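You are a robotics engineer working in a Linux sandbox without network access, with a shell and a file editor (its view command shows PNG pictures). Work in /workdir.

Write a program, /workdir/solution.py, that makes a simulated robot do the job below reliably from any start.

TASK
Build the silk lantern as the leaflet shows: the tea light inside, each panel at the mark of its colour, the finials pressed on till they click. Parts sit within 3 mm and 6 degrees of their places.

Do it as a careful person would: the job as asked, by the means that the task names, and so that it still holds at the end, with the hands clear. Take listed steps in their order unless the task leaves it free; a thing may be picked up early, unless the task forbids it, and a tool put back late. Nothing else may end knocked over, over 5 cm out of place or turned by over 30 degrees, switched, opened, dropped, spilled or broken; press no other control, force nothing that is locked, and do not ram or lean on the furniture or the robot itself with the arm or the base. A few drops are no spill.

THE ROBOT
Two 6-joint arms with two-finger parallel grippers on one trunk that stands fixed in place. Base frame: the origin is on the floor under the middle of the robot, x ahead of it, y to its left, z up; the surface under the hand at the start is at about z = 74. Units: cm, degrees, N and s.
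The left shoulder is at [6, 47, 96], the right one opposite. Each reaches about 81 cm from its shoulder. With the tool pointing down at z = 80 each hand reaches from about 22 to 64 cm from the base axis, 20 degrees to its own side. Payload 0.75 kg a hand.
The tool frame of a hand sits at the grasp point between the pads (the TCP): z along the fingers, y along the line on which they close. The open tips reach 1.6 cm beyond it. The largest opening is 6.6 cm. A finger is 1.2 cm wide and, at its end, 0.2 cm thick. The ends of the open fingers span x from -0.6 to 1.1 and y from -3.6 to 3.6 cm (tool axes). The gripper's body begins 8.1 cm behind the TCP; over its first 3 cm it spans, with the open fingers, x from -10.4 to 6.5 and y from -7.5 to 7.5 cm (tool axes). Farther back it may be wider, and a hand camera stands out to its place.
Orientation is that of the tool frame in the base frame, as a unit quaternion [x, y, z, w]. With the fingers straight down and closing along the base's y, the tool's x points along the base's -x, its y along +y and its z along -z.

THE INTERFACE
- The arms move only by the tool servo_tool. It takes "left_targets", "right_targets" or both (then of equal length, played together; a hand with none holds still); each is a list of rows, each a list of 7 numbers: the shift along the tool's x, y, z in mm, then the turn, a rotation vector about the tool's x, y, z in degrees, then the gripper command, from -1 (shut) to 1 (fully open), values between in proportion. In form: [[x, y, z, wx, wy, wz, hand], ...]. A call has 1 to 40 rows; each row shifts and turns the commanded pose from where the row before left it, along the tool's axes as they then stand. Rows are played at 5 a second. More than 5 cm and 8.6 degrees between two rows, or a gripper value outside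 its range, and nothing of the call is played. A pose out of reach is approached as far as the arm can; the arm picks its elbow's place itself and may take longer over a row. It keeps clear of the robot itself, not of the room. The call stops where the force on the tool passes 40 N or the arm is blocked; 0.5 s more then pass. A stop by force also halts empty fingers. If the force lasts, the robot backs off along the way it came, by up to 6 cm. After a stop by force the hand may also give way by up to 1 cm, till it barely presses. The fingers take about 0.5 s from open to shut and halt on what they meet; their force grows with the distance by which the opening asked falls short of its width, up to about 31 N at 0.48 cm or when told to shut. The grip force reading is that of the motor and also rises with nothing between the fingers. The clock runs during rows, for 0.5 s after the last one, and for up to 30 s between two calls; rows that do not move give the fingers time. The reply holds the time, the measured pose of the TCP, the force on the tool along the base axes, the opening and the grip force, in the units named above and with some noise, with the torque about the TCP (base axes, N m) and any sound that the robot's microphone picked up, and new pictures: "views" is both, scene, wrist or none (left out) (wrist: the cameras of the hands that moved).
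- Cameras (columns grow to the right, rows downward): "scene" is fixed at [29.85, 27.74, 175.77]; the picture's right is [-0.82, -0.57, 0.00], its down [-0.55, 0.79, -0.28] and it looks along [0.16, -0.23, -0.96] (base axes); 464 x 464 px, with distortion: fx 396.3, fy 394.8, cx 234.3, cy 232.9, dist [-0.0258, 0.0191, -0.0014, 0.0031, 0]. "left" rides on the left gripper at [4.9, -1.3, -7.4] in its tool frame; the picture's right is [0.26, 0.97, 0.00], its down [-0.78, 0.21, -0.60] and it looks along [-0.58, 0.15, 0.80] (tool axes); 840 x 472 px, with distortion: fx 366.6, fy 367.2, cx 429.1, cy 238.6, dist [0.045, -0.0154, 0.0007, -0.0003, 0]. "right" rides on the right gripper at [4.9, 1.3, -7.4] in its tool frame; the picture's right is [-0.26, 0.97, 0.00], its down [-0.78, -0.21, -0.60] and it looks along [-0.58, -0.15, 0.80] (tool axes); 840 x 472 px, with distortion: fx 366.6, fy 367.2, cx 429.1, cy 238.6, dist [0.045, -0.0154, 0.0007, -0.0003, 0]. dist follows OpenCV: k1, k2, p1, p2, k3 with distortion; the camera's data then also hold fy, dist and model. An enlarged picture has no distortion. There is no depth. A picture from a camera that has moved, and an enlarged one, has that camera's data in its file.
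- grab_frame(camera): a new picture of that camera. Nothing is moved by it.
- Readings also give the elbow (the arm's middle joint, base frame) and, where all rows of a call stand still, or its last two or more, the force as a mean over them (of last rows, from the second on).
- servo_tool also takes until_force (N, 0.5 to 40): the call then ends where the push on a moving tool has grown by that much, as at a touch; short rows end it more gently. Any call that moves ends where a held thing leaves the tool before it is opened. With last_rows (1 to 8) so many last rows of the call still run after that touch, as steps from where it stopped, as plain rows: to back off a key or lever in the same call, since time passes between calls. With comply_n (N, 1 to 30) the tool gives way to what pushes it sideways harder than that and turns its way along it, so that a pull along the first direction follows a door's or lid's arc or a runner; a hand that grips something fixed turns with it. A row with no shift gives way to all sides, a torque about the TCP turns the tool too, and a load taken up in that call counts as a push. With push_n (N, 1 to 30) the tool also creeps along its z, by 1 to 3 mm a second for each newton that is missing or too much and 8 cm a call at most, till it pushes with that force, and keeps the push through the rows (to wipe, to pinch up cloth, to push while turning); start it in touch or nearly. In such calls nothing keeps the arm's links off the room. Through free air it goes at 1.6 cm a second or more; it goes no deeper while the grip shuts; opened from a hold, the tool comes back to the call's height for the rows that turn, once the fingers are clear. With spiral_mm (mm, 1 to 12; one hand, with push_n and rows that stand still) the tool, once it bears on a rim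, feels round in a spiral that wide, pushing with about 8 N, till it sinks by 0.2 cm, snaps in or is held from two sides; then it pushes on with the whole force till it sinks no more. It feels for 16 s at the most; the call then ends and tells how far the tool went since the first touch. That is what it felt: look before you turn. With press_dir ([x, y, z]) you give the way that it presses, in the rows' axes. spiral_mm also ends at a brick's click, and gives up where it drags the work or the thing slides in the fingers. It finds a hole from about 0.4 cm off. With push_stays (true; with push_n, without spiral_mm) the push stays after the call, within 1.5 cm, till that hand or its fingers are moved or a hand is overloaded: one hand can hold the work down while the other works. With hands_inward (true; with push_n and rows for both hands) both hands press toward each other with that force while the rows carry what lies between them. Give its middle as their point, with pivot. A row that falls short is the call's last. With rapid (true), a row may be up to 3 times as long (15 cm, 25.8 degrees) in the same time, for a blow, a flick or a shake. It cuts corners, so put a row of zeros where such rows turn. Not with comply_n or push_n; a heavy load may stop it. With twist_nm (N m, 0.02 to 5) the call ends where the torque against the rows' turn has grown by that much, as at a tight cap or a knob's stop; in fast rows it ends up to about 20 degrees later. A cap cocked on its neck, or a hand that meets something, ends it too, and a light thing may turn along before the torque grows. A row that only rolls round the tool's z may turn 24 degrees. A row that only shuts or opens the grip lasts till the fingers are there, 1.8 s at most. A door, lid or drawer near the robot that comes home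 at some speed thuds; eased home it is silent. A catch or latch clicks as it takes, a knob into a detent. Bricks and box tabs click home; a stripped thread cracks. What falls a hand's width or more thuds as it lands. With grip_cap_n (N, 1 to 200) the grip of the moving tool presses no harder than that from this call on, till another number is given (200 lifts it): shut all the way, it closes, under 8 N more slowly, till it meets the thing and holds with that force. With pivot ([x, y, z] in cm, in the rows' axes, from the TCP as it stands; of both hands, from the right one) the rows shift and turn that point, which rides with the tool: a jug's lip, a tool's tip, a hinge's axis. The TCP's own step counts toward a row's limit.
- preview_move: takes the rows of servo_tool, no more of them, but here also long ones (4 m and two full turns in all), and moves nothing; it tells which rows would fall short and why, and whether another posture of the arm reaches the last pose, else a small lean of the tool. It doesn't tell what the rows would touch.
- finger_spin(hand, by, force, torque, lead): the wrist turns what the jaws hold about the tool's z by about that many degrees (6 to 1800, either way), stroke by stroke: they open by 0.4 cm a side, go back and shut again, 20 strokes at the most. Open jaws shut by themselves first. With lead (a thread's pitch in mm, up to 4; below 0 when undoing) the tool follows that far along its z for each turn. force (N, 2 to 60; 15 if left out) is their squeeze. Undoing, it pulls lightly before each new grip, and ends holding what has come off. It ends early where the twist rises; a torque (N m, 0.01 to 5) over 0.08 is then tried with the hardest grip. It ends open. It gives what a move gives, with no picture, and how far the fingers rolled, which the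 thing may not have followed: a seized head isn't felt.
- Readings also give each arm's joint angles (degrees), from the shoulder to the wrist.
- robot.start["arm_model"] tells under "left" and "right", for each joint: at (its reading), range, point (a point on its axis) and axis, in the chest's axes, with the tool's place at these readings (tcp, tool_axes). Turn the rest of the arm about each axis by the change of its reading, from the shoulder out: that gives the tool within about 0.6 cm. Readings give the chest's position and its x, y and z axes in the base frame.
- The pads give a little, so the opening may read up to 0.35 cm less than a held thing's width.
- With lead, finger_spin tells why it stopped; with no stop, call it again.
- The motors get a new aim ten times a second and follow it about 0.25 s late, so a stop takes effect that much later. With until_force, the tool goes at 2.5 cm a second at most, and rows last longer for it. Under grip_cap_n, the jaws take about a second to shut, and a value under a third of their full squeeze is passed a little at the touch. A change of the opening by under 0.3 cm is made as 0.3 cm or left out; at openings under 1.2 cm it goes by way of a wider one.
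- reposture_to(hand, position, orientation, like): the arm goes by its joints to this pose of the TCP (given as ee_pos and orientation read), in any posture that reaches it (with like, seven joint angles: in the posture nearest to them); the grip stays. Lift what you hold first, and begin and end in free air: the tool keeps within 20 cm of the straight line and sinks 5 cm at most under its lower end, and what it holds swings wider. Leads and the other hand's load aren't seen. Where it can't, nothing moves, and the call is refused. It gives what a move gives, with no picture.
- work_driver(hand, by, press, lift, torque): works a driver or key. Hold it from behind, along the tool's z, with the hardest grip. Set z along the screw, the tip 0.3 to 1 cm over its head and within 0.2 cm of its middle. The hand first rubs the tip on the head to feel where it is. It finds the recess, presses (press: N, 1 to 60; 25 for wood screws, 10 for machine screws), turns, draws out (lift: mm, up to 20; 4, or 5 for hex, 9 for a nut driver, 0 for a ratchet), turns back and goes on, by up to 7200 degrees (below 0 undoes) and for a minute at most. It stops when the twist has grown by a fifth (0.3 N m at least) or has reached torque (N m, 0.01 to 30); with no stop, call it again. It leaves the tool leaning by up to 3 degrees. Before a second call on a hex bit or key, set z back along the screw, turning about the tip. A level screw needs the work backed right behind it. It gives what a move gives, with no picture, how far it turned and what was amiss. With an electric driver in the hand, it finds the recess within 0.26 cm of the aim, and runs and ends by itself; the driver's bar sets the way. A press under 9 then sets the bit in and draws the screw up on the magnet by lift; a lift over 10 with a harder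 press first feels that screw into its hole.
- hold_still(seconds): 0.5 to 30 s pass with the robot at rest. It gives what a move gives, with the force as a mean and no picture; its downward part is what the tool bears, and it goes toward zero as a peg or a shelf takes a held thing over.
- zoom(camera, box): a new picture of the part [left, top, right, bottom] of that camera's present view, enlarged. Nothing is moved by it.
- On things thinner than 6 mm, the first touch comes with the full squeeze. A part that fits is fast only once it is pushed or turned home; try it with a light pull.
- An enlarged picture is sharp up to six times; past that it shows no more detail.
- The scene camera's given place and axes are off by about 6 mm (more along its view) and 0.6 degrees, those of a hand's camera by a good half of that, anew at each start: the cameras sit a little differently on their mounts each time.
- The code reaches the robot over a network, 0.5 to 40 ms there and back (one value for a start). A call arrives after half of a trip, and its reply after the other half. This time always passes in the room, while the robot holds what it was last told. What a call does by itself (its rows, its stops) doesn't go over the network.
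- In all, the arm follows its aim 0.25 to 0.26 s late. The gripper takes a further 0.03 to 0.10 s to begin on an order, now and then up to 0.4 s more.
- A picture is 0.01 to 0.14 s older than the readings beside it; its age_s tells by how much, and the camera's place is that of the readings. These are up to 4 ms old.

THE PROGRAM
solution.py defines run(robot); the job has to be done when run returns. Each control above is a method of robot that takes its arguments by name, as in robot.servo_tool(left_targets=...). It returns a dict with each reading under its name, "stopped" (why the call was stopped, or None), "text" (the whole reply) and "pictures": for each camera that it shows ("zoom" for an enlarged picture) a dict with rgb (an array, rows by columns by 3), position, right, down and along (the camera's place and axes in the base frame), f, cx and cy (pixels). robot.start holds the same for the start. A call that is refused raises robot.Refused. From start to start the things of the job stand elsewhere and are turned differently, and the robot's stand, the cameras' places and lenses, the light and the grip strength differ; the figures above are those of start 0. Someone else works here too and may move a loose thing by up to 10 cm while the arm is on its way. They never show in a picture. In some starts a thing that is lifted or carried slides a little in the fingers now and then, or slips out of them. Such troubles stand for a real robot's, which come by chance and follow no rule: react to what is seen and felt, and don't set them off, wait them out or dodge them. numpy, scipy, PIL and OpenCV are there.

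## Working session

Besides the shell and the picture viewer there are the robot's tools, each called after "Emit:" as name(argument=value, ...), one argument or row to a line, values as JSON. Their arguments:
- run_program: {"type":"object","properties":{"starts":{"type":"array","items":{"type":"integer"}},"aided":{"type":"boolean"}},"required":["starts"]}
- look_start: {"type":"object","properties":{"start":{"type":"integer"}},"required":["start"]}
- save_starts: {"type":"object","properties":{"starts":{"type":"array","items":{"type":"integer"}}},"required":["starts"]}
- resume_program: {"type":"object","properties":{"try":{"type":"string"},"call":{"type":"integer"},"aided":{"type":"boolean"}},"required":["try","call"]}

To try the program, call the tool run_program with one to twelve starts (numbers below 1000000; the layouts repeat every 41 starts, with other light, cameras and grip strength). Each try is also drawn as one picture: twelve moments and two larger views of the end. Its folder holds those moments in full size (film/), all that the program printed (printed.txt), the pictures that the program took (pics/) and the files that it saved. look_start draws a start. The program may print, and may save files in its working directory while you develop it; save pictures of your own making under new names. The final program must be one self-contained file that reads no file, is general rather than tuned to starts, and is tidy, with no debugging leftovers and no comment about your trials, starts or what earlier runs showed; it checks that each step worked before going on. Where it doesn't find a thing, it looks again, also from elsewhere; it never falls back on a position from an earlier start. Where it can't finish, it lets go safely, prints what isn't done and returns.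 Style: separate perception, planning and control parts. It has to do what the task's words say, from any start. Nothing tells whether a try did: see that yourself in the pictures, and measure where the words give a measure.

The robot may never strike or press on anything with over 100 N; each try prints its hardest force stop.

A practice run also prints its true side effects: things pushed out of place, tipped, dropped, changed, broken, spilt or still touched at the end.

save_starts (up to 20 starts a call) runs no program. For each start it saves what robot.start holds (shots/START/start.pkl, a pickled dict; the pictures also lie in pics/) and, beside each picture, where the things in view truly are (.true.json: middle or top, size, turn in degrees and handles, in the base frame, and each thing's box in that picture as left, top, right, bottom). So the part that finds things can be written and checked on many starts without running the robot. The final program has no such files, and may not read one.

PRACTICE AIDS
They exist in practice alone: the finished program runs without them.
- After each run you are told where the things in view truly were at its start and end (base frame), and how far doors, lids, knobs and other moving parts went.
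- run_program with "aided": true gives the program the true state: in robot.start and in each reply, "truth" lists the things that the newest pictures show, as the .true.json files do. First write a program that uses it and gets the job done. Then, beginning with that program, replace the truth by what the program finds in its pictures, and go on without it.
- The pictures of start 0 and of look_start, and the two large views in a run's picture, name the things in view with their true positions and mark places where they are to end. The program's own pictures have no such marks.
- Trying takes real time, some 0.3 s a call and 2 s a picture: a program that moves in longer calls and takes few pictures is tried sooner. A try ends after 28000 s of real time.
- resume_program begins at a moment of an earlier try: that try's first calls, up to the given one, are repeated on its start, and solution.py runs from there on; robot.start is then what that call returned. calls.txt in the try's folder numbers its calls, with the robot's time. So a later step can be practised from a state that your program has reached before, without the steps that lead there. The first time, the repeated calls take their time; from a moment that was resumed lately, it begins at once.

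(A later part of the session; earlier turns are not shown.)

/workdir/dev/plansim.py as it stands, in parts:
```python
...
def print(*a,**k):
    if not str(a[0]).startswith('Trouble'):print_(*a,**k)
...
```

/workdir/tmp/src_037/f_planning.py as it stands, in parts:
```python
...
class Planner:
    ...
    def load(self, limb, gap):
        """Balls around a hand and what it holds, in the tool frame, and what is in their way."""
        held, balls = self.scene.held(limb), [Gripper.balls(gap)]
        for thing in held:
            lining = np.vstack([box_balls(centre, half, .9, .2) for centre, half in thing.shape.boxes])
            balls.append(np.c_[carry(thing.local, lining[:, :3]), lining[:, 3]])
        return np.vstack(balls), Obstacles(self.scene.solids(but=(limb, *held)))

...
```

Emit:
run_program(
  starts=[3020,3027,3035],
  aided=true,
)

```text
start 3020: the program ran to its end; ended at 1989 s after 1194 calls; force stops 0; side effects: none; picture: runs/039_start3020/film.png
truly, at the start (base frame, cm): lantern base middle [54.3, 10.8, 80.3], turned -77.0 degrees; grooved post middle [55.8, -7.8, 79.5], turned -101.0 degrees; grooved post middle [62.2, -9.1, 79.5], turned -101.0 degrees; grooved post middle [54.6, -13.7, 79.5], turned -101.0 degrees; grooved post middle [61.0, -15.0, 79.5], turned -101.0 degrees; battery tea light middle [34.7, 36.9, 76.3], turned 99.0 degrees; red silk panel middle [51.4, 33.1, 79.3], turned -78.0 degrees; blue silk panel middle [62.2, 35.5, 79.3], turned -78.0 degrees; black silk panel middle [56.8, 34.3, 79.3], turned -78.0 degrees; yellow silk panel middle [46.1, 31.9, 79.3], turned -78.0 degrees; lantern top frame middle [43.2, -13.0, 76.4], turned -101.0 degrees; gold finial middle [54.0, -19.4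, 75.8], turned 79.0 degrees; gold finial middle [58.6, -18.6, 75.8], turned 151.0 degrees; gold finial middle [52.6, -22.8, 75.8], turned 12.0 degrees; gold finial middle [60.2, -27.7, 75.8], turned -86.0 degrees; panel board middle [51.6, 33.1, 75.3], turned -78.0 degrees
truly, at the end (base frame, cm): lantern base middle [39.0, 7.3, 80.3], turned -100.0 degrees; grooved post middle [35.0, 13.1, 80.1], turned -101.0 degrees; grooved post middle [33.2, 3.3, 80.1], turned -100.0 degrees; grooved post middle [44.8, 11.4, 80.1], turned -9.0 degrees; grooved post middle [43.0, 1.5, 80.1], turned -10.0 degrees; battery tea light middle [39.0, 7.4, 77.1], turned -94.0 degrees; red silk panel middle [34.1, 8.2, 80.3], turned -100.0 degrees; blue silk panel middle [38.1, 2.4, 80.3], turned -10.0 degrees; black silk panel middle [43.9, 6.5, 80.3], turned -100.0 degrees; yellow silk panel middle [39.9, 12.2, 80.3], turned 170.0 degrees; lantern top frame middle [39.0, 7.3, 85.3], turned -10.0 degrees; gold finial middle [35.0, 13.1, 86.8], turned 69.0 degrees; gold finial middle [33.2, 3.3, 86.8], turned 163.0 degrees; gold finial middle [44.8, 11.4, 86.8], turned 68.0 degrees; gold finial middle [43.1, 1.5, 86.8], turned -83.0 degrees; panel board middle [51.7, 33.1, 75.3], turned -77.0 degrees
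The lantern is built.
calls 1194 pictures 254 t 1988.6 real 2446 s, in calls 2072 s

start 3027: the program ran to its end; ended at 2114 s after 805 calls; force stops 0; side effects: lantern light on the floor; picture: runs/039_start3027/film.png
truly, at the start (base frame, cm): lantern base middle [44.1, 1.9, 80.3], turned -174.0 degrees; grooved post middle [53.8, -19.5, 79.5], turned -86.0 degrees; grooved post middle [60.2, -19.1, 79.5], turned -86.0 degrees; grooved post middle [54.1, -25.5, 79.5], turned -86.0 degrees; grooved post middle [60.6, -25.1, 79.5], turned -86.0 degrees; battery tea light middle [35.2, 20.7, 76.4], turned -127.0 degrees; red silk panel middle [51.3, 25.9, 79.3], turned -100.0 degrees; blue silk panel middle [62.1, 24.1, 79.3], turned -100.0 degrees; black silk panel middle [56.7, 25.0, 79.3], turned -100.0 degrees; yellow silk panel middle [45.8, 26.8, 79.3], turned -100.0 degrees; lantern top frame middle [43.0, -27.7, 76.4], turned -86.0 degrees; gold finial middle [55.0, -31.2, 75.8], turned 94.0 degrees; gold finial middle [60.8, -30.8, 75.8], turned 94.0 degrees; gold finial middle [55.3, -36.2, 75.8], turned 94.0 degrees; gold finial middle [61.1, -35.8, 75.8], turned 94.0 degrees; panel board middle [51.4, 25.9, 75.3], turned -100.0 degrees
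truly, at the end (base frame, cm): lantern base middle [38.5, 0.1, 80.3], turned 168.0 degrees; grooved post middle [53.8, -19.5, 79.5], turned -86.0 degrees; grooved post middle [60.2, -19.1, 79.5], turned -86.0 degrees; grooved post middle [54.1, -25.5, 79.5], turned -86.0 degrees; grooved post middle [60.6, -25.1, 79.5], turned -86.0 degrees; red silk panel middle [51.3, 25.9, 79.3], turned -100.0 degrees; blue silk panel middle [62.1, 24.1, 79.3], turned -100.0 degrees; black silk panel middle [56.7, 25.0, 79.3], turned -100.0 degrees; yellow silk panel middle [45.8, 26.8, 79.3], turned -100.0 degrees; lantern top frame middle [43.0, -27.7, 76.4], turned -86.0 degrees; gold finial middle [55.0, -31.2, 75.8], turned 94.0 degrees; gold finial middle [60.8, -30.8, 75.8], turned 94.0 degrees; gold finial middle [55.3, -36.2, 75.8], turned 94.0 degrees; gold finial middle [61.1, -35.8, 75.8], turned 94.0 degrees; post board middle [49.7, -27.3, 75.2], turned -86.0 degrees; panel board middle [51.4, 25.9, 75.3], turned -100.0 degrees
Trouble: the base lies otherwise than it seemed
Trouble: the light is not to be found
Trouble: the light is not to be found
Trouble: the light is not to be found
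Trouble: the light is not to be found
Trouble: the light is not to be found
Trouble: the light is not to be found
Trouble: the light is not to be found
Trouble: the light is not to be found
Trouble: the light is not to be found
Trouble: the light is not to be found
Trouble: the light is not to be found
Trouble: the light is not to be found
Trouble: the light is not to be found
Trouble: the light is not to be found
Not done: tea light (not in place), post (not in place), post (not in place), post (not in place), post (not in place), yellow panel (not in place), red panel (not in place), black panel (not in place), blue panel (not in place), top frame (not in place), finial (not in place), finial (not in place), finial (not in place), finial (not in place)
calls 805 pictures 246 t 2113.6 real 1759 s, in calls 1311 s

start 3035: the program ran to its end; ended at 1963 s after 1132 calls; force stops 0; side effects: none; picture: runs/039_start3035/film.png
truly, at the start (base frame, cm): lantern base middle [46.9, 1.7, 80.3], turned -154.0 degrees; grooved post middle [48.5, -19.7, 79.5], turned -80.0 degrees; grooved post middle [54.8, -18.5, 79.5], turned -80.0 degrees; grooved post middle [49.5, -25.6, 79.5], turned -80.0 degrees; grooved post middle [55.9, -24.4, 79.5], turned -80.0 degrees; battery tea light middle [29.7, 29.4, 76.4], turned 164.0 degrees; red silk panel middle [44.9, 22.5, 79.3], turned -90.0 degrees; blue silk panel middle [55.9, 22.5, 79.3], turned -90.0 degrees; black silk panel middle [50.4, 22.5, 79.3], turned -90.0 degrees; yellow silk panel middle [39.4, 22.5, 79.3], turned -90.0 degrees; lantern top frame middle [38.7, -29.1, 76.4], turned -80.0 degrees; gold finial middle [51.0, -31.1, 75.8], turned 100.0 degrees; gold finial middle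 [54.8, -30.3, 75.8], turned -107.0 degrees; gold finial middle [51.9, -36.0, 75.8], turned 100.0 degrees; gold finial middle [60.2, -38.0, 74.9], turned 9.0 degrees; panel board middle [45.0, 22.5, 75.3], turned -90.0 degrees
truly, at the end (base frame, cm): lantern base middle [33.0, 3.6, 80.3], turned 148.0 degrees; grooved post middle [31.4, 10.5, 80.1], turned -32.0 degrees; grooved post middle [26.1, 2.0, 80.1], turned 148.0 degrees; grooved post middle [39.9, 5.2, 80.1], turned -122.0 degrees; grooved post middle [34.7, -3.3, 80.1], turned 149.0 degrees; battery tea light middle [33.0, 3.7, 77.1], turned 90.0 degrees; red silk panel middle [35.6, 7.8, 80.3], turned 148.0 degrees; blue silk panel middle [28.7, 6.2, 80.3], turned -122.0 degrees; black silk panel middle [30.4, -0.6, 80.3], turned -32.0 degrees; yellow silk panel middle [37.3, 1.0, 80.3], turned 58.0 degrees; lantern top frame middle [33.0, 3.6, 85.3], turned 148.0 degrees; gold finial middle [31.4, 10.5, 86.8], turned 89.0 degrees; gold finial middle [34.7, -3.3, 86.8], turned -33.0 degrees; gold finial middle [39.9, 5.3, 86.8], turned -142.0 degrees; gold finial middle [26.2, 2.0, 86.8], turned -157.0 degrees; post board middle [45.6, -27.7, 75.2], turned -80.0 degrees
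The lantern is built.
calls 1132 pictures 253 t 1962.7 real 2496 s, in calls 2102 s
```

```bash
cd /workdir/runs/039_start3027 && head -c 9000 notes.txt | cut -c1-190
```

```text
26 t49.1 search 0 ['tea light'] [[70. -9. 76.]]
40 t113.8 search 1 [] []
40 t113.8 CHECKPOINT 
40 t113.8 slide right [37.38 -0.61] 174.53 10.55
43 t133.1   fit base m 0.79 seen 2220 like 0.87 sur 29 [-14.2   0.3   1.5   0.4  -0.2   0.5]
43 t133.1 drift [-1.21 -0.22 -0.  ] [ 0.  -0.   0.2]
45 t135.9 TROUBLE the base lies otherwise than it seemed
45 t135.9 CHECKPOINT 
45 t135.9 slide right [37.63  0.35] 174.04 10.5
49 t152.7   fit base m 0.83 seen 2400 like 0.77 sur 2 [-0.3  0.8  0.7  0.2 -0.2  0.1]
49 t152.7 drift [-0.03  0.02 -0.  ] [ 0. -0.  0.]
51 t155.4   fit base m 0.83 seen 2831 like 0.76 sur 2 [-0.3  0.4 -0.1  0.1  0.   0. ]
51 t155.4 drift [-0.04  0.02 -0.  ] [ 0. -0.  0.]
52 t156.9 reach [-1.1 -1.  -7.9] [0.9 0.2 2.2]
53 t157.9 reach [-0.1 -0.7 -3.2] [1.1 0.8 1.6]
54 t158.8 reach [ 0.4 -0.2 -1.2] [1.2 1.5 2.9]
55 t159.8 reach [0.6 0.3 2. ] [-2.8 -5.   1.2]
56 t160.9 gap 0.54
62 t175.5   fit base m 0.80 seen 1947 like 0.67 sur 1 [ 5.2 -5.5  0.3  0.1 -0.  -5.5]
62 t175.5 slid [ 0.5  -0.57  0.    0.   -0.   -0.1 ]
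65 t182.9 TEXT heard: thud
66 t183.9 TEXT heard: thud
74 t215.8 STUDY tea light [36.32 20.44 75.58] False [36.32 20.44 75.58] 19.5 [] []
74 t215.8 CHECKPOINT 
86 t243.6 search 0 ['tea light'] []
99 t270.3 search 1 ['tea light'] []
105 t286.3 search 2 ['tea light'] []
117 t307.4 search 3 ['tea light'] []
117 t307.4 TROUBLE the light is not to be found
117 t307.4 CHECKPOINT 
130 t338.2 search 0 ['tea light'] []
143 t370.0 search 1 ['tea light'] []
150 t389.7 search 2 ['tea light'] []
163 t420.7 search 3 ['tea light'] []
163 t420.7 TROUBLE the light is not to be found
163 t420.7 CHECKPOINT 
169 t434.7 search 0 ['tea light'] []
183 t472.7 search 1 ['tea light'] []
196 t500.9 search 2 ['tea light'] []
202 t515.8 search 3 ['tea light'] [[ 72. -10.  76.]]
202 t515.8 TROUBLE the light is not to be found
202 t515.8 CHECKPOINT 
214 t540.9 search 0 ['tea light'] []
226 t571.8 search 1 [] []
235 t598.9 STUDY tea light [ 71.57 -10.    75.14] False [ 71.57 -10.    75.14] 29.12 [(0.43, 89), (0.38, 89), (0.33, 94), (0.33, 93), (-0.04, 90)] []
235 t598.9 CHECKPOINT 
247 t627.2 search 0 ['tea light'] [[ 72. -10.  75.]]
260 t667.3 search 1 ['tea light'] []
272 t697.7 search 2 ['tea light'] [[ 72. -16.  75.]]
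284 t726.5 search 3 ['tea light'] []
284 t726.5 TROUBLE the light is not to be found
284 t726.5 CHECKPOINT 
297 t759.4 search 0 ['tea light'] []
311 t795.7 search 1 ['tea light'] []
324 t826.5 search 2 ['tea light'] []
337 t859.7 search 3 ['tea light'] []
337 t859.7 TROUBLE the light is not to be found
337 t859.7 CHECKPOINT 
350 t895.1 search 0 ['tea light'] []
363 t928.2 search 1 ['tea light'] []
376 t965.2 search 2 ['tea light'] [[ 72. -10.  75.]]
388 t992.6 search 3 ['tea light'] [[ 72. -16.  75.]]
388 t992.6 TROUBLE the light is not to be found
388 t992.6 CHECKPOINT 
401 t1027.7 search 0 ['tea light'] []
414 t1060.2 search 1 ['tea light'] [[ 72. -10.  76.]]
429 t1101.9 search 2 ['tea light'] [[ 72. -10.  74.]]
441 t1133.0 search 3 ['tea light'] [[ 71. -10.  75.]]
441 t1133.0 TROUBLE the light is not to be found
441 t1133.0 CHECKPOINT 
453 t1162.5 search 0 ['tea light'] []
466 t1199.8 search 1 ['tea light'] []
481 t1241.4 search 2 ['tea light'] []
493 t1270.2 search 3 ['tea light'] [[ 72. -10.  75.]]
493 t1270.2 TROUBLE the light is not to be found
493 t1270.2 CHECKPOINT 
505 t1294.3 search 0 ['tea light'] []
518 t1327.6 search 1 ['tea light'] [[43. 37. 76.]]
532 t1366.3 search 2 ['tea light'] []
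544 t1396.3 search 3 ['tea light'] []
544 t1396.3 TROUBLE the light is not to be found
544 t1396.3 CHECKPOINT 
556 t1425.8 search 0 ['tea light'] []
569 t1463.4 search 1 ['tea light'] []
575 t1484.9 LAG [-0.45  0.5  -0.83 -0.    1.29 -0.21] [0. 0. 0. 0. 0. 0.] [4.3 1.5 0.4]
583 t1505.1 LAG [ 0.27  0.41 -1.26 -0.    0.28  0.28] [-0.  0. -0. -0.  0.  0.] [-7.1 -5.7 -0.8]
584 t1505.9 search 2 ['tea light'] [[ 71. -10.  75.] [ 72.  -9.  75.]]
592 t1530.8 LAG [-0.09 -0.6   1.2  -0.06 -0.75 -0.06] [ 0.  0.  0. -0.  0. -0.] [-9.9  4.  -1.6]
596 t1536.5 search 3 ['tea light'] [[ 73. -10.  76.]]
596 t1536.5 TROUBLE the light is not to be found
596 t1536.5 CHECKPOINT 
608 t1564.8 search 0 ['tea light'] [[ 72. -10.  75.]]
621 t1602.2 search 1 ['tea light'] [[ 72. -10.  75.]]
635 t1639.9 search 2 ['tea light'] [[ 72. -16.  75.] [ 72. -10.  75.]]
648 t1674.1 search 3 ['tea light'] []
648 t1674.1 TROUBLE the light is not to be found
648 t1674.1 CHECKPOINT 
660 t1701.9 search 0 ['tea light'] []
669 t1732.7 LAG [ 0.15 -0.66  1.39  0.07 -0.97  0.31] [-0. -0.  0.  0. -0.  0.] [-9.8 -7.9 -2.6]
673 t1738.0 search 1 ['tea light'] [[ 73. -10.  76.]]
687 t1775.9 search 2 ['tea light'] [[ 72. -10.  75.] [ 72. -18.  76.]]
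700 t1810.9 search 3 ['tea light'] []
700 t1810.9 TROUBLE the light is not to be found
700 t1810.9 CHECKPOINT 
713 t1851.0 LAG [-0.09 -0.57  1.26  0.11 -1.24  0.17] [ 0.  0.  0.  0.  0. -0.] [-9.4 -7.6 -2. ]
714 t1851.7 search 0 ['tea light'] [[ 72. -10.  75.]]
727 t1890.6 search 1 ['tea light'] []
740 t1927.0 search 2 ['tea light'] []
752 t1949.9 search 3 ['tea light'] [[ 72. -10.  76.] [ 44.  25.  76.]]
752 t1949.9 TROUBLE the light is not to be found
752 t1949.9 CHECKPOINT 
764 t1989.0 LAG [ 0.   -0.43  1.24  0.12 -1.15  0.08] [-0.  0.  0.  0.  0. -0.] [-9.  -8.5 -1.7]
765 t1989.7 search 0 ['tea light'] [[72. -9. 75.]]
777 t2020.4 search 1 ['tea light'] []
790 t2059.8 search 2 ['tea light'] []
803 t2098.4 search 3 ['tea light'] [[ 44.  37.  76.] [ 72. -10.  75.]]
803 t2098.4 TROUBLE the light is not to be found
803 t2098.4 CHECKPOINT 
```

View /workdir/runs/039_start3027/film.png

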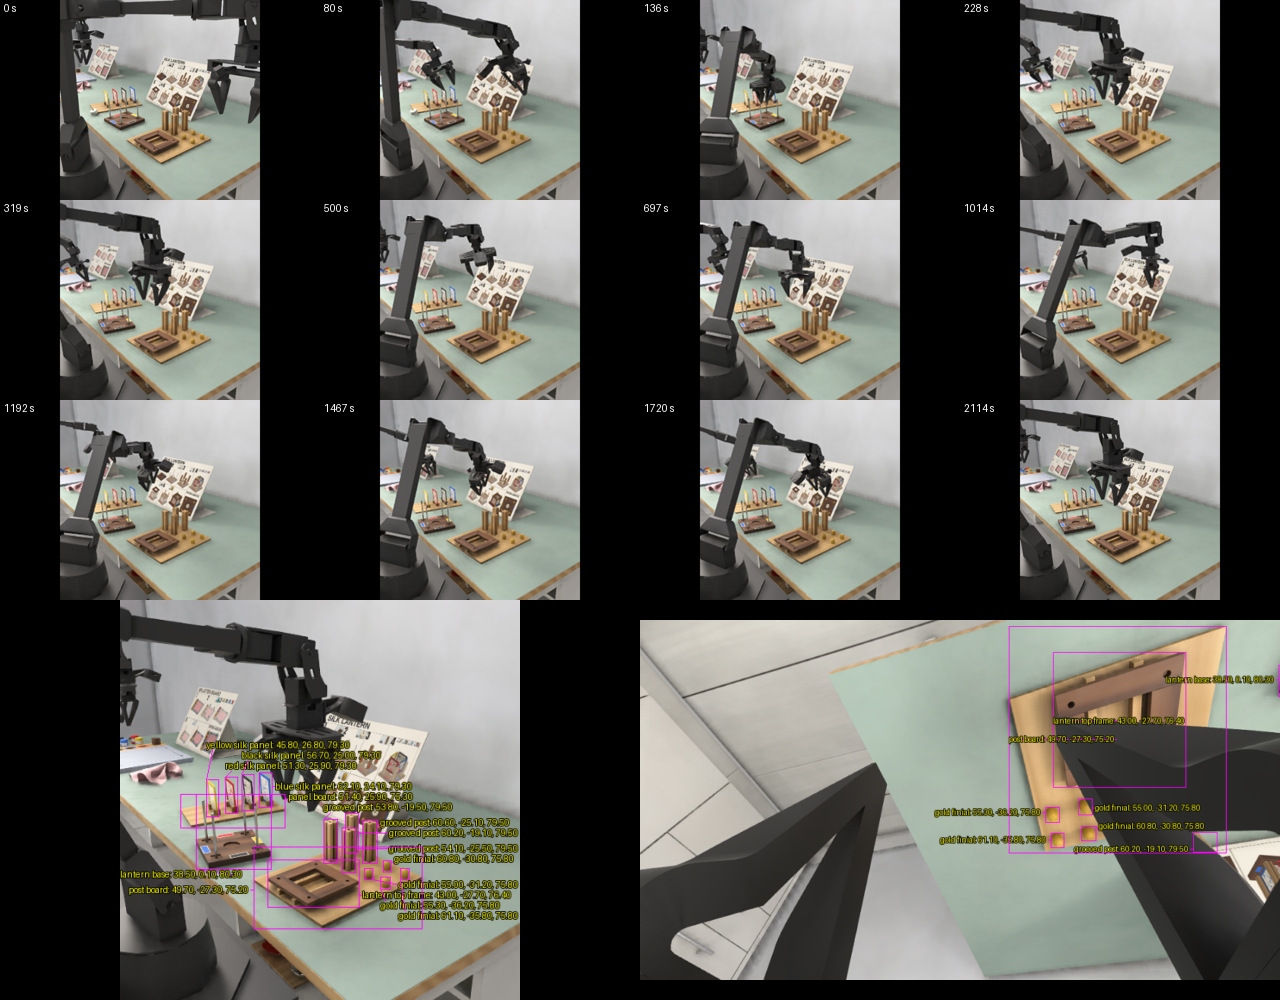

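```bash
cd /workdir/runs && grep -E "LOSE|REFOUND|search|TROUBLE" 039_start3020/notes.txt 039_start3035/notes.txt | cut -c1-220
```

```text
039_start3020/notes.txt:27 t57.7 search 0 ['post'] [[ 62. -12.  76.] [ 45. -12.  79.]]
039_start3020/notes.txt:39 t109.0 search 1 [] []
039_start3020/notes.txt:261 t488.7 LOSE ('post', 2) [38.89  6.94] 79.96
039_start3020/notes.txt:275 t530.8 search 0 [] []
039_start3020/notes.txt:275 t530.8 REFOUND ('post', 2) True [-0.15  0.01] 0.05 [0.93, 0.15, 0.08, 0.08, 0.08, 0.08, 0.06]
039_start3020/notes.txt:370 t683.5 LOSE ('panel', 4) [38.83  7.04] 79.68
039_start3020/notes.txt:385 t727.6 search 0 ['base'] [[43.  0. 80.] [33.  5. 80.]]
039_start3020/notes.txt:398 t757.2 search 1 [] []
039_start3020/notes.txt:398 t757.2 REFOUND ('panel', 4) True [-0.06 -0.08] 0.07 [0.88, 0.88, 0.15, 0.07, 0.07, 0.07, 0.06]
039_start3020/notes.txt:645 t1052.2 LOSE ('panel', 2) [38.84  7.01] 79.65
039_start3020/notes.txt:659 t1096.2 search 0 [] []
039_start3020/notes.txt:659 t1096.2 REFOUND ('panel', 2) True [-0.02  0.  ] 0.1 [0.92, 0.79, 0.15, 0.07, 0.06, 0.06, 0.05, 0.03]
039_start3020/notes.txt:805 t1294.1 LOSE ('frame', 1) [38.85  7.02] 79.66
039_start3020/notes.txt:819 t1335.6 search 0 [] []
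039_start3020/notes.txt:819 t1335.6 REFOUND ('frame', 1) True [-0.04 -0.05] -0.08 [0.84, 0.79, 0.79, 0.15, 0.03]
039_start3020/notes.txt:875 t1419.5 LOSE ('finial', 4) [38.88  6.95] 79.32
039_start3020/notes.txt:889 t1457.9 search 0 [] []
039_start3020/notes.txt:889 t1457.9 REFOUND ('finial', 4) True [-0.04  0.03] 0.06 [0.89, 0.88, 0.15, 0.08, 0.08, 0.07, 0.06, 0.06]
039_start3020/notes.txt:1065 t1755.8 LOSE ('finial', 2) [39.08  6.96] 79.37
039_start3020/notes.txt:1079 t1793.2 search 0 ['base'] [[39.  7. 80.] [47.  7. 80.]]
039_start3020/notes.txt:1092 t1825.2 search 1 [] []
039_start3020/notes.txt:1092 t1825.2 REFOUND ('finial', 2) True [-0.06 -0.06] -0.02 [0.88, 0.87, 0.87, 0.85, 0.15, 0.09, 0.08, 0.08]
039_start3035/notes.txt:27 t51.7 search 0 ['tea light', 'finial'] [[ 29.  29.  75.] [ 30.  31.  76.] [ 59. -37.  75.] [ 59. -37.  75.]]
039_start3035/notes.txt:39 t102.1 search 1 [] []
039_start3035/notes.txt:250 t468.5 LOSE ('post', 2) [32.39 -3.18] -5.83
039_start3035/notes.txt:264 t507.5 search 0 ['base'] [[35.  5. 80.] [37. -1. 80.]]
039_start3035/notes.txt:277 t538.8 search 1 [] []
039_start3035/notes.txt:277 t538.8 REFOUND ('post', 2) True [-0.01  0.07] -0.01 [0.96, 0.87, 0.15, 0.09, 0.09, 0.09, 0.08, 0.08]
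039_start3035/notes.txt:394 t727.6 LOSE ('panel', 4) [32.42 -3.11] -6.04
039_start3035/notes.txt:408 t769.0 search 0 ['base'] [[ 35. -11.  80.] [ 70. -19.  80.]]
039_start3035/notes.txt:420 t794.3 search 1 [] []
039_start3035/notes.txt:420 t794.3 REFOUND ('panel', 4) True [ 0.04 -0.02] 0.07 [0.94, 0.15, 0.08, 0.08, 0.08, 0.07, 0.07, 0.04]
039_start3035/notes.txt:556 t1019.9 LOSE ('panel', 2) [32.36  3.49] -31.59
039_start3035/notes.txt:570 t1058.5 search 0 [] []
039_start3035/notes.txt:570 t1058.5 REFOUND ('panel', 2) True [0. 0.] 0.03 [0.98, 0.15, 0.05, 0.05, 0.05, 0.03, 0.03, 0.03]
039_start3035/notes.txt:701 t1241.9 LOSE ('frame', 1) [32.32  3.49] -31.61
039_start3035/notes.txt:716 t1284.7 search 0 [] []
039_start3035/notes.txt:716 t1284.7 REFOUND ('frame', 1) True [0.02 0.03] -0.04 [0.9, 0.89, 0.15]
039_start3035/notes.txt:760 t1360.5 LOSE ('finial', 4) [32.34  3.49] -31.46
039_start3035/notes.txt:774 t1399.3 search 0 [] []
039_start3035/notes.txt:774 t1399.3 REFOUND ('finial', 4) True [0.02 0.01] -0.0 [0.89, 0.86, 0.86, 0.15, 0.07, 0.06, 0.05, 0.03]
039_start3035/notes.txt:923 t1652.3 LOSE ('finial', 2) [32.41  3.52] -31.01
039_start3035/notes.txt:937 t1689.5 search 0 [] []
039_start3035/notes.txt:937 t1689.5 REFOUND ('finial', 2) True [-0.09  0.03] -0.09 [0.85, 0.83, 0.15, 0.08, 0.08, 0.07, 0.07, 0.07]
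```

```bash
cd /workdir && cat dev/dv.py | head -40; cat > tmp/q8.py <<'E'
import pickle,numpy as np
log=pickle.load(open('/workdir/runs/039_start3027/log.pkl','rb'))
for i,(n,kw,d) in enumerate(log[:76]):
    tr=[(t['centre'],t.get('tilt')) for t in d.get('truth',[]) if 'light' in t['name']]
    arm='L' if 'left_targets' in kw or kw.get('hand')=='left' else 'R'
    print(i,n[:5],arm,len(kw.get('left_targets',kw.get('right_targets',[]))),d['t'],'L',d['left_ee_pos'],'R',d['right_ee_pos'],list(d['pictures']),tr,d.get('heard'))
E
python tmp/q8.py; ls runs/039_start3027/film
```

```text
import sys,pickle,json,time,os
for f in sorted(os.listdir('/workdir/src')):
    if f.endswith('.py') and f[0] in os.environ.get('PARTS','abcdefgh'): exec(compile(open('/workdir/src/'+f).read(),'/workdir/src/'+f,'exec'))
np.set_printoptions(precision=3,suppress=True,linewidth=220)
def pic(p): return p if 'rgb' in p else {**p,'rgb':np.ascontiguousarray((cv2.imread(p['file']) if 'file' in p else cv2.imdecode(p['png'],1))[:,:,::-1])}
def campose(p):
    u,_,v=np.linalg.svd(np.array([p['right'],p['down'],p['along']]).T);return pose_of(p['position'],u@v)
def toolpose(r,h):return pose_of(r[h+'_ee_pos'],Rotation.from_quat(r[h+'_orientation']).as_matrix())
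def loadlog(run):return pickle.load(open(f'/workdir/runs/{run}/log.pkl','rb'))
def loadstart(s):return pickle.load(open(f'/workdir/shots/{s}/start.pkl','rb'))
def truth(s):
    T={}
    for c in('scene','left','right'):
        for t in json.load(open(f'/workdir/shots/{s%41}/pics/000_{c}.true.json'))['things']:T[(t['name'],tuple(t['centre']))]=t
    return list(T.values())
def dots(im,px,hits,z=1):
    for p,h in zip(px,hits):cv2.circle(im,tuple(np.round(((p+.5)*z-.5)*16).astype(int).tolist()),14,(0,255,0) if h>.4 else (0,0,255),-1,cv2.LINE_AA,4)
def sheet(ims,cols,out,scale=1):
    ims=list(ims);ims+=[ims[0]*0]*(-len(ims)%cols);im=np.vstack([np.hstack(ims[i:i+cols]) for i in range(0,len(ims),cols)])
    cv2.imwrite(out,im if scale==1 else cv2.resize(im,None,fx=scale,fy=scale,interpolation=cv2.INTER_AREA))
def label(im,s,y=16):cv2.putText(im,s,(4,y),0,.55,(0,0,0),3);cv2.putText(im,s,(4,y),0,.55,(255,255,0),1)
def true_pose(t,shape):
    """rough pose from a truth entry (tilt direction unknown)"""
    c=np.array(t['centre'],float);n=t['name'];yaw=t['yaw']*DEG
    if 'board' in n:return flat_pose(c[0],c[1],74,yaw+np.pi/2)
    z={'base':74,'post':c[2]-4.75,'panel':c[2]-4.5,'frame':c[2]-.4,'finial':c[2]-1.05,'light':c[2]-1.9}[n.split()[-1]]
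    return flat_pose(c[0],c[1],z,yaw)
def seed(scene,T):
    left={'post':list(scene.posts),'finial':list(scene.finials)}
    for t in T:
        n=t['name'];k=n.split()[-1]
        if t['tilt']>5:continue
        th={'lantern base':scene.base,'post board':scene.boards[0],'panel board':scene.boards[1],'battery tea light':scene.light,'lantern top frame':scene.frame}.get(n)
        if th is None:th=scene.panels[n.split()[0]] if k=='panel' else left[k].pop()
        th.put(None,true_pose(t,th.shape),doubt((.05,.05,.03),(1.5,1.5,.5) if k=='panel' else (.1,.1,.5)),doubt(.2,2))
exec(open('/workdir/dev/rec.py').read())
def last_state(run,n=None):
    ns=sorted(int(f[6:-4]) for f in os.listdir('/workdir/runs/'+run) if f.startswith('state_'));return restore('/workdir/runs/%s/state_%d.pkl'%(run,ns[-1] if n is None else ns[n]))
0 start R 0 0.0 L [31.74, 15.76, 104.99] R [32.71, -71.75, 105.71] ['scene', 'right', 'left'] [([35.2, 20.7, 76.4], 20)] None
1 repos L 0 1.8 L [31.67, 15.74, 104.93] R [32.71, -71.75, 105.71] [] [([35.2, 20.7, 76.4], 20)] None
2 repos R 0 2.5 L [31.67, 15.75, 104.9] R [32.71, -71.77, 105.63] [] [([35.2, 20.7, 76.4], 20)] None
3 servo L 2 4.0 L [31.71, 15.75, 104.86] R [32.7, -71.77, 105.59] [] [([35.2, 20.7, 76.4], 20)] None
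4 servo L 15 7.7 L [42.05, 4.25, 100.57] R [32.71, -71.74, 105.52] [] [([35.2, 20.7, 76.4], 20)] None
5 servo L 1 8.4 L [42.07, 4.24, 100.58] R [32.71, -71.74, 105.51] ['left'] [([35.2, 20.7, 76.4], 20)] None
6 servo L 2 9.8 L [42.1, 4.22, 100.61] R [32.71, -71.74, 105.48] [] [([35.2, 20.7, 76.4], 20)] None
7 servo L 10 12.6 L [48.32, 20.45, 100.78] R [32.7, -71.74, 105.45] [] [([35.2, 20.7, 76.4], 20)] None
8 servo L 1 13.3 L [48.33, 20.48, 100.79] R [32.7, -71.74, 105.44] ['left'] [([35.2, 20.7, 76.4], 20)] None
9 servo L 2 14.9 L [48.32, 20.5, 100.8] R [32.7, -71.74, 105.42] [] [([35.2, 20.7, 76.4], 20)] None
10 servo L 7 17.0 L [57.45, 25.23, 100.78] R [32.7, -71.74, 105.4] [] [([35.2, 20.7, 76.4], 20)] None
11 servo L 1 17.8 L [57.47, 25.23, 100.8] R [32.69, -71.75, 105.4] ['left'] [([35.2, 20.7, 76.4], 20)] None
12 servo L 2 19.2 L [57.49, 25.23, 100.82] R [32.69, -71.75, 105.39] [] [([35.2, 20.7, 76.4], 20)] None
13 servo L 15 23.0 L [45.7, -0.51, 94.03] R [32.69, -71.75, 105.36] [] [([35.2, 20.7, 76.4], 20)] None
14 servo L 1 23.8 L [45.7, -0.52, 94.04] R [32.69, -71.75, 105.35] ['left'] [([35.2, 20.7, 76.4], 20)] None
15 servo R 2 25.2 L [45.71, -0.56, 94.06] R [32.68, -71.73, 105.34] [] [([35.2, 20.7, 76.4], 20)] None
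16 servo R 35 33.1 L [45.76, -0.66, 94.05] R [51.53, -27.54, 93.26] [] [([35.2, 20.7, 76.4], 20)] None
17 servo R 1 33.9 L [45.76, -0.66, 94.04] R [51.56, -27.48, 93.26] ['right'] [([35.2, 20.7, 76.4], 20)] None
18 servo R 2 35.4 L [45.76, -0.68, 94.03] R [51.56, -27.47, 93.25] [] [([35.2, 20.7, 76.4], 20)] None
19 servo R 8 37.8 L [45.76, -0.69, 94.02] R [57.49, -25.22, 100.79] [] [([35.2, 20.7, 76.4], 20)] None
20 servo R 1 38.5 L [45.76, -0.7, 94.01] R [57.51, -25.22, 100.8] ['right'] [([35.2, 20.7, 76.4], 20)] None
21 servo R 2 40.1 L [45.76, -0.71, 94.0] R [57.53, -25.23, 100.82] [] [([35.2, 20.7, 76.4], 20)] None
22 servo R 13 43.4 L [45.73, -0.72, 93.99] R [40.96, -32.01, 93.82] [] [([35.2, 20.7, 76.4], 20)] None
23 servo R 1 44.2 L [45.73, -0.72, 93.98] R [40.92, -32.02, 93.83] ['right'] [([35.2, 20.7, 76.4], 20)] None
24 servo R 2 45.7 L [45.73, -0.72, 93.96] R [40.9, -32.0, 93.8] [] [([35.2, 20.7, 76.4], 20)] None
25 servo R 10 48.4 L [45.73, -0.73, 93.94] R [49.79, -43.26, 101.2] [] [([35.2, 20.7, 76.4], 20)] None
26 servo R 1 49.1 L [45.74, -0.73, 93.93] R [49.81, -43.27, 101.22] ['right'] [([35.2, 20.7, 76.4], 20)] None
27 servo L 2 80.0 L [45.73, -0.74, 93.68] R [49.94, -43.36, 101.15] [] [([35.2, 20.7, 76.4], 20)] None
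28 servo L 15 83.8 L [33.9, 22.8, 93.56] R [49.94, -43.36, 101.13] [] [([35.2, 20.7, 76.4], 20)] None
29 servo L 1 84.6 L [33.86, 22.85, 93.53] R [49.94, -43.37, 101.12] ['left'] [([35.2, 20.7, 76.4], 20)] None
30 servo L 2 86.1 L [33.82, 22.87, 93.51] R [49.94, -43.37, 101.12] [] [([35.2, 20.7, 76.4], 20)] None
31 servo L 10 88.8 L [31.25, 4.94, 93.82] R [49.94, -43.37, 101.1] [] [([35.2, 20.7, 76.4], 20)] None
32 servo L 1 89.5 L [31.17, 4.9, 93.8] R [49.94, -43.37, 101.1] ['left'] [([35.2, 20.7, 76.4], 20)] None
33 servo R 2 91.0 L [31.2, 4.87, 93.83] R [49.97, -43.39, 101.07] [] [([35.2, 20.7, 76.4], 20)] None
34 servo R 9 93.5 L [31.24, 4.84, 93.86] R [49.12, -36.22, 101.26] [] [([35.2, 20.7, 76.4], 20)] None
35 servo R 1 94.2 L [31.25, 4.83, 93.86] R [49.13, -36.21, 101.27] ['right'] [([35.2, 20.7, 76.4], 20)] None
36 servo R 2 95.7 L [31.26, 4.82, 93.87] R [49.14, -36.19, 101.28] [] [([35.2, 20.7, 76.4], 20)] None
37 servo L 27 101.8 L [28.88, 44.59, 101.91] R [49.19, -36.15, 101.3] [] [([35.2, 20.7, 76.4], 20)] None
38 servo R 40 110.7 L [28.7, 44.62, 101.84] R [53.77, -9.64, 94.81] [] [([35.2, 20.7, 76.4], 20)] None
39 servo R 9 113.1 L [28.68, 44.63, 101.84] R [53.12, -6.55, 94.1] [] [([35.2, 20.7, 76.4], 20)] None
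40 servo R 1 113.8 L [28.68, 44.63, 101.84] R [53.12, -6.54, 94.1] ['right'] [([35.2, 20.7, 76.4], 20)] None
41 servo R 2 129.0 L [28.61, 44.63, 101.88] R [53.15, -6.35, 94.09] [] [([35.2, 20.7, 76.4], 20)] None
42 servo R 13 132.3 L [28.61, 44.64, 101.89] R [41.26, -5.2, 88.74] [] [([35.2, 20.7, 76.4], 20)] None
43 servo R 1 133.1 L [28.61, 44.64, 101.89] R [41.2, -5.23, 88.66] ['right'] [([35.2, 20.7, 76.4], 20)] None
44 servo R 2 135.0 L [28.6, 44.64, 101.9] R [41.18, -5.25, 88.6] [] [([35.2, 20.7, 76.4], 20)] None
45 servo R 2 135.9 L [28.6, 44.64, 101.9] R [41.08, -5.22, 88.7] [] [([35.2, 20.7, 76.4], 20)] None
46 servo R 2 140.1 L [28.6, 44.64, 101.92] R [41.04, -5.17, 88.8] [] [([35.2, 20.7, 76.4], 20)] None
47 servo R 40 149.0 L [28.59, 44.66, 101.92] R [39.42, -3.77, 89.26] [] [([35.2, 20.7, 76.4], 20)] None
48 servo R 12 151.9 L [28.59, 44.66, 101.92] R [39.05, -3.5, 88.83] [] [([35.2, 20.7, 76.4], 20)] None
49 servo R 1 152.7 L [28.59, 44.66, 101.93] R [39.05, -3.49, 88.84] ['right'] [([35.2, 20.7, 76.4], 20)] None
50 servo R 5 154.7 L [28.59, 44.66, 101.93] R [39.12, -3.52, 86.28] [] [([35.2, 20.7, 76.4], 20)] None
51 servo R 1 155.4 L [28.59, 44.66, 101.93] R [39.11, -3.53, 86.24] ['right'] [([35.2, 20.7, 76.4], 20)] None
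52 servo R 3 156.9 L [28.58, 44.66, 101.93] R [39.12, -3.51, 85.13] [] [([35.2, 20.7, 76.4], 20)] None
53 servo R 2 157.9 L [28.58, 44.66, 101.94] R [39.02, -3.54, 84.66] [] [([35.2, 20.7, 76.4], 20)] None
54 servo R 2 158.8 L [28.58, 44.66, 101.94] R [38.98, -3.59, 84.46] [] [([35.2, 20.7, 76.4], 20)] None
55 servo R 2 159.8 L [28.58, 44.66, 101.94] R [38.95, -3.64, 84.13] [] [([35.2, 20.7, 76.4], 20)] None
56 servo R 2 160.9 L [28.58, 44.66, 101.94] R [38.96, -3.62, 84.13] [] [([35.2, 20.7, 76.4], 20)] None
57 servo R 40 169.5 L [28.58, 44.66, 101.96] R [32.29, -3.82, 84.17] [] [([35.2, 20.7, 76.4], 20)] None
58 servo R 4 170.9 L [28.58, 44.66, 101.96] R [31.95, -3.8, 84.16] [] [([35.2, 20.7, 76.4], 20)] None
59 servo R 2 171.8 L [28.58, 44.66, 101.96] R [31.88, -3.78, 84.18] [] [([35.2, 20.7, 76.4], 20)] None
60 servo R 2 173.2 L [28.58, 44.66, 101.96] R [31.59, -3.62, 84.39] [] [([35.2, 20.7, 76.4], 20)] None
61 servo R 5 174.7 L [28.58, 44.66, 101.96] R [31.46, -3.48, 89.09] [] [([35.2, 20.7, 76.4], 20)] None
62 servo R 1 175.5 L [28.58, 44.66, 101.96] R [31.46, -3.47, 89.13] ['right'] [([35.2, 20.7, 76.4], 20)] None
63 servo L 2 177.4 L [28.58, 44.66, 101.97] R [31.48, -3.41, 89.26] [] [([35.2, 20.7, 76.4], 20)] None
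64 servo L 20 182.1 L [36.48, 27.46, 82.17] R [31.53, -3.35, 89.48] [] [([32.3, 23.8, 76.0], 97)] None
65 servo L 1 182.9 L [36.46, 27.47, 82.14] R [31.53, -3.34, 89.51] ['left'] [([-1.7, 28.1, 9.3], 61)] thud
66 servo L 2 183.9 L [36.43, 27.48, 82.12] R [31.51, -3.34, 89.55] [] [([-62.5, 34.0, 1.9], 90)] thud
67 servo L 40 192.7 L [39.5, 23.82, 84.01] R [31.54, -3.28, 89.78] [] [([-76.7, 43.9, 1.9], 90)] None
68 servo L 1 193.5 L [39.5, 23.82, 83.98] R [31.54, -3.27, 89.8] ['left'] [([-76.7, 43.9, 1.9], 90)] None
69 servo L 2 194.6 L [39.49, 23.82, 83.97] R [31.54, -3.27, 89.82] [] [([-76.7, 43.9, 1.9], 90)] None
70 servo R 40 203.3 L [39.46, 23.83, 83.91] R [31.61, -41.29, 102.37] [] [([-76.7, 43.9, 1.9], 90)] None
71 servo R 4 204.6 L [39.46, 23.84, 83.9] R [30.15, -42.83, 102.25] [] [([-76.7, 43.9, 1.9], 90)] None
72 servo L 40 213.3 L [31.73, 18.34, 91.48] R [30.09, -42.86, 102.2] [] [([-76.7, 43.9, 1.9], 90)] None
73 servo L 6 215.1 L [31.74, 18.27, 83.34] R [30.09, -42.87, 102.2] [] [([-76.7, 43.9, 1.9], 90)] None
74 servo L 1 215.8 L [31.74, 18.29, 83.32] R [30.08, -42.87, 102.2] ['left'] [([-76.7, 43.9, 1.9], 90)] None
75 servo L 2 218.0 L [31.73, 18.31, 83.27] R [30.08, -42.87, 102.21] [] [([-76.7, 43.9, 1.9], 90)] None
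00_0s.png
01_80s.png
02_136s.png
03_228s.png
04_319s.png
05_500s.png
06_697s.png
07_1014s.png
08_1192s.png
09_1467s.png
10_1720s.png
11_2114s.png
```

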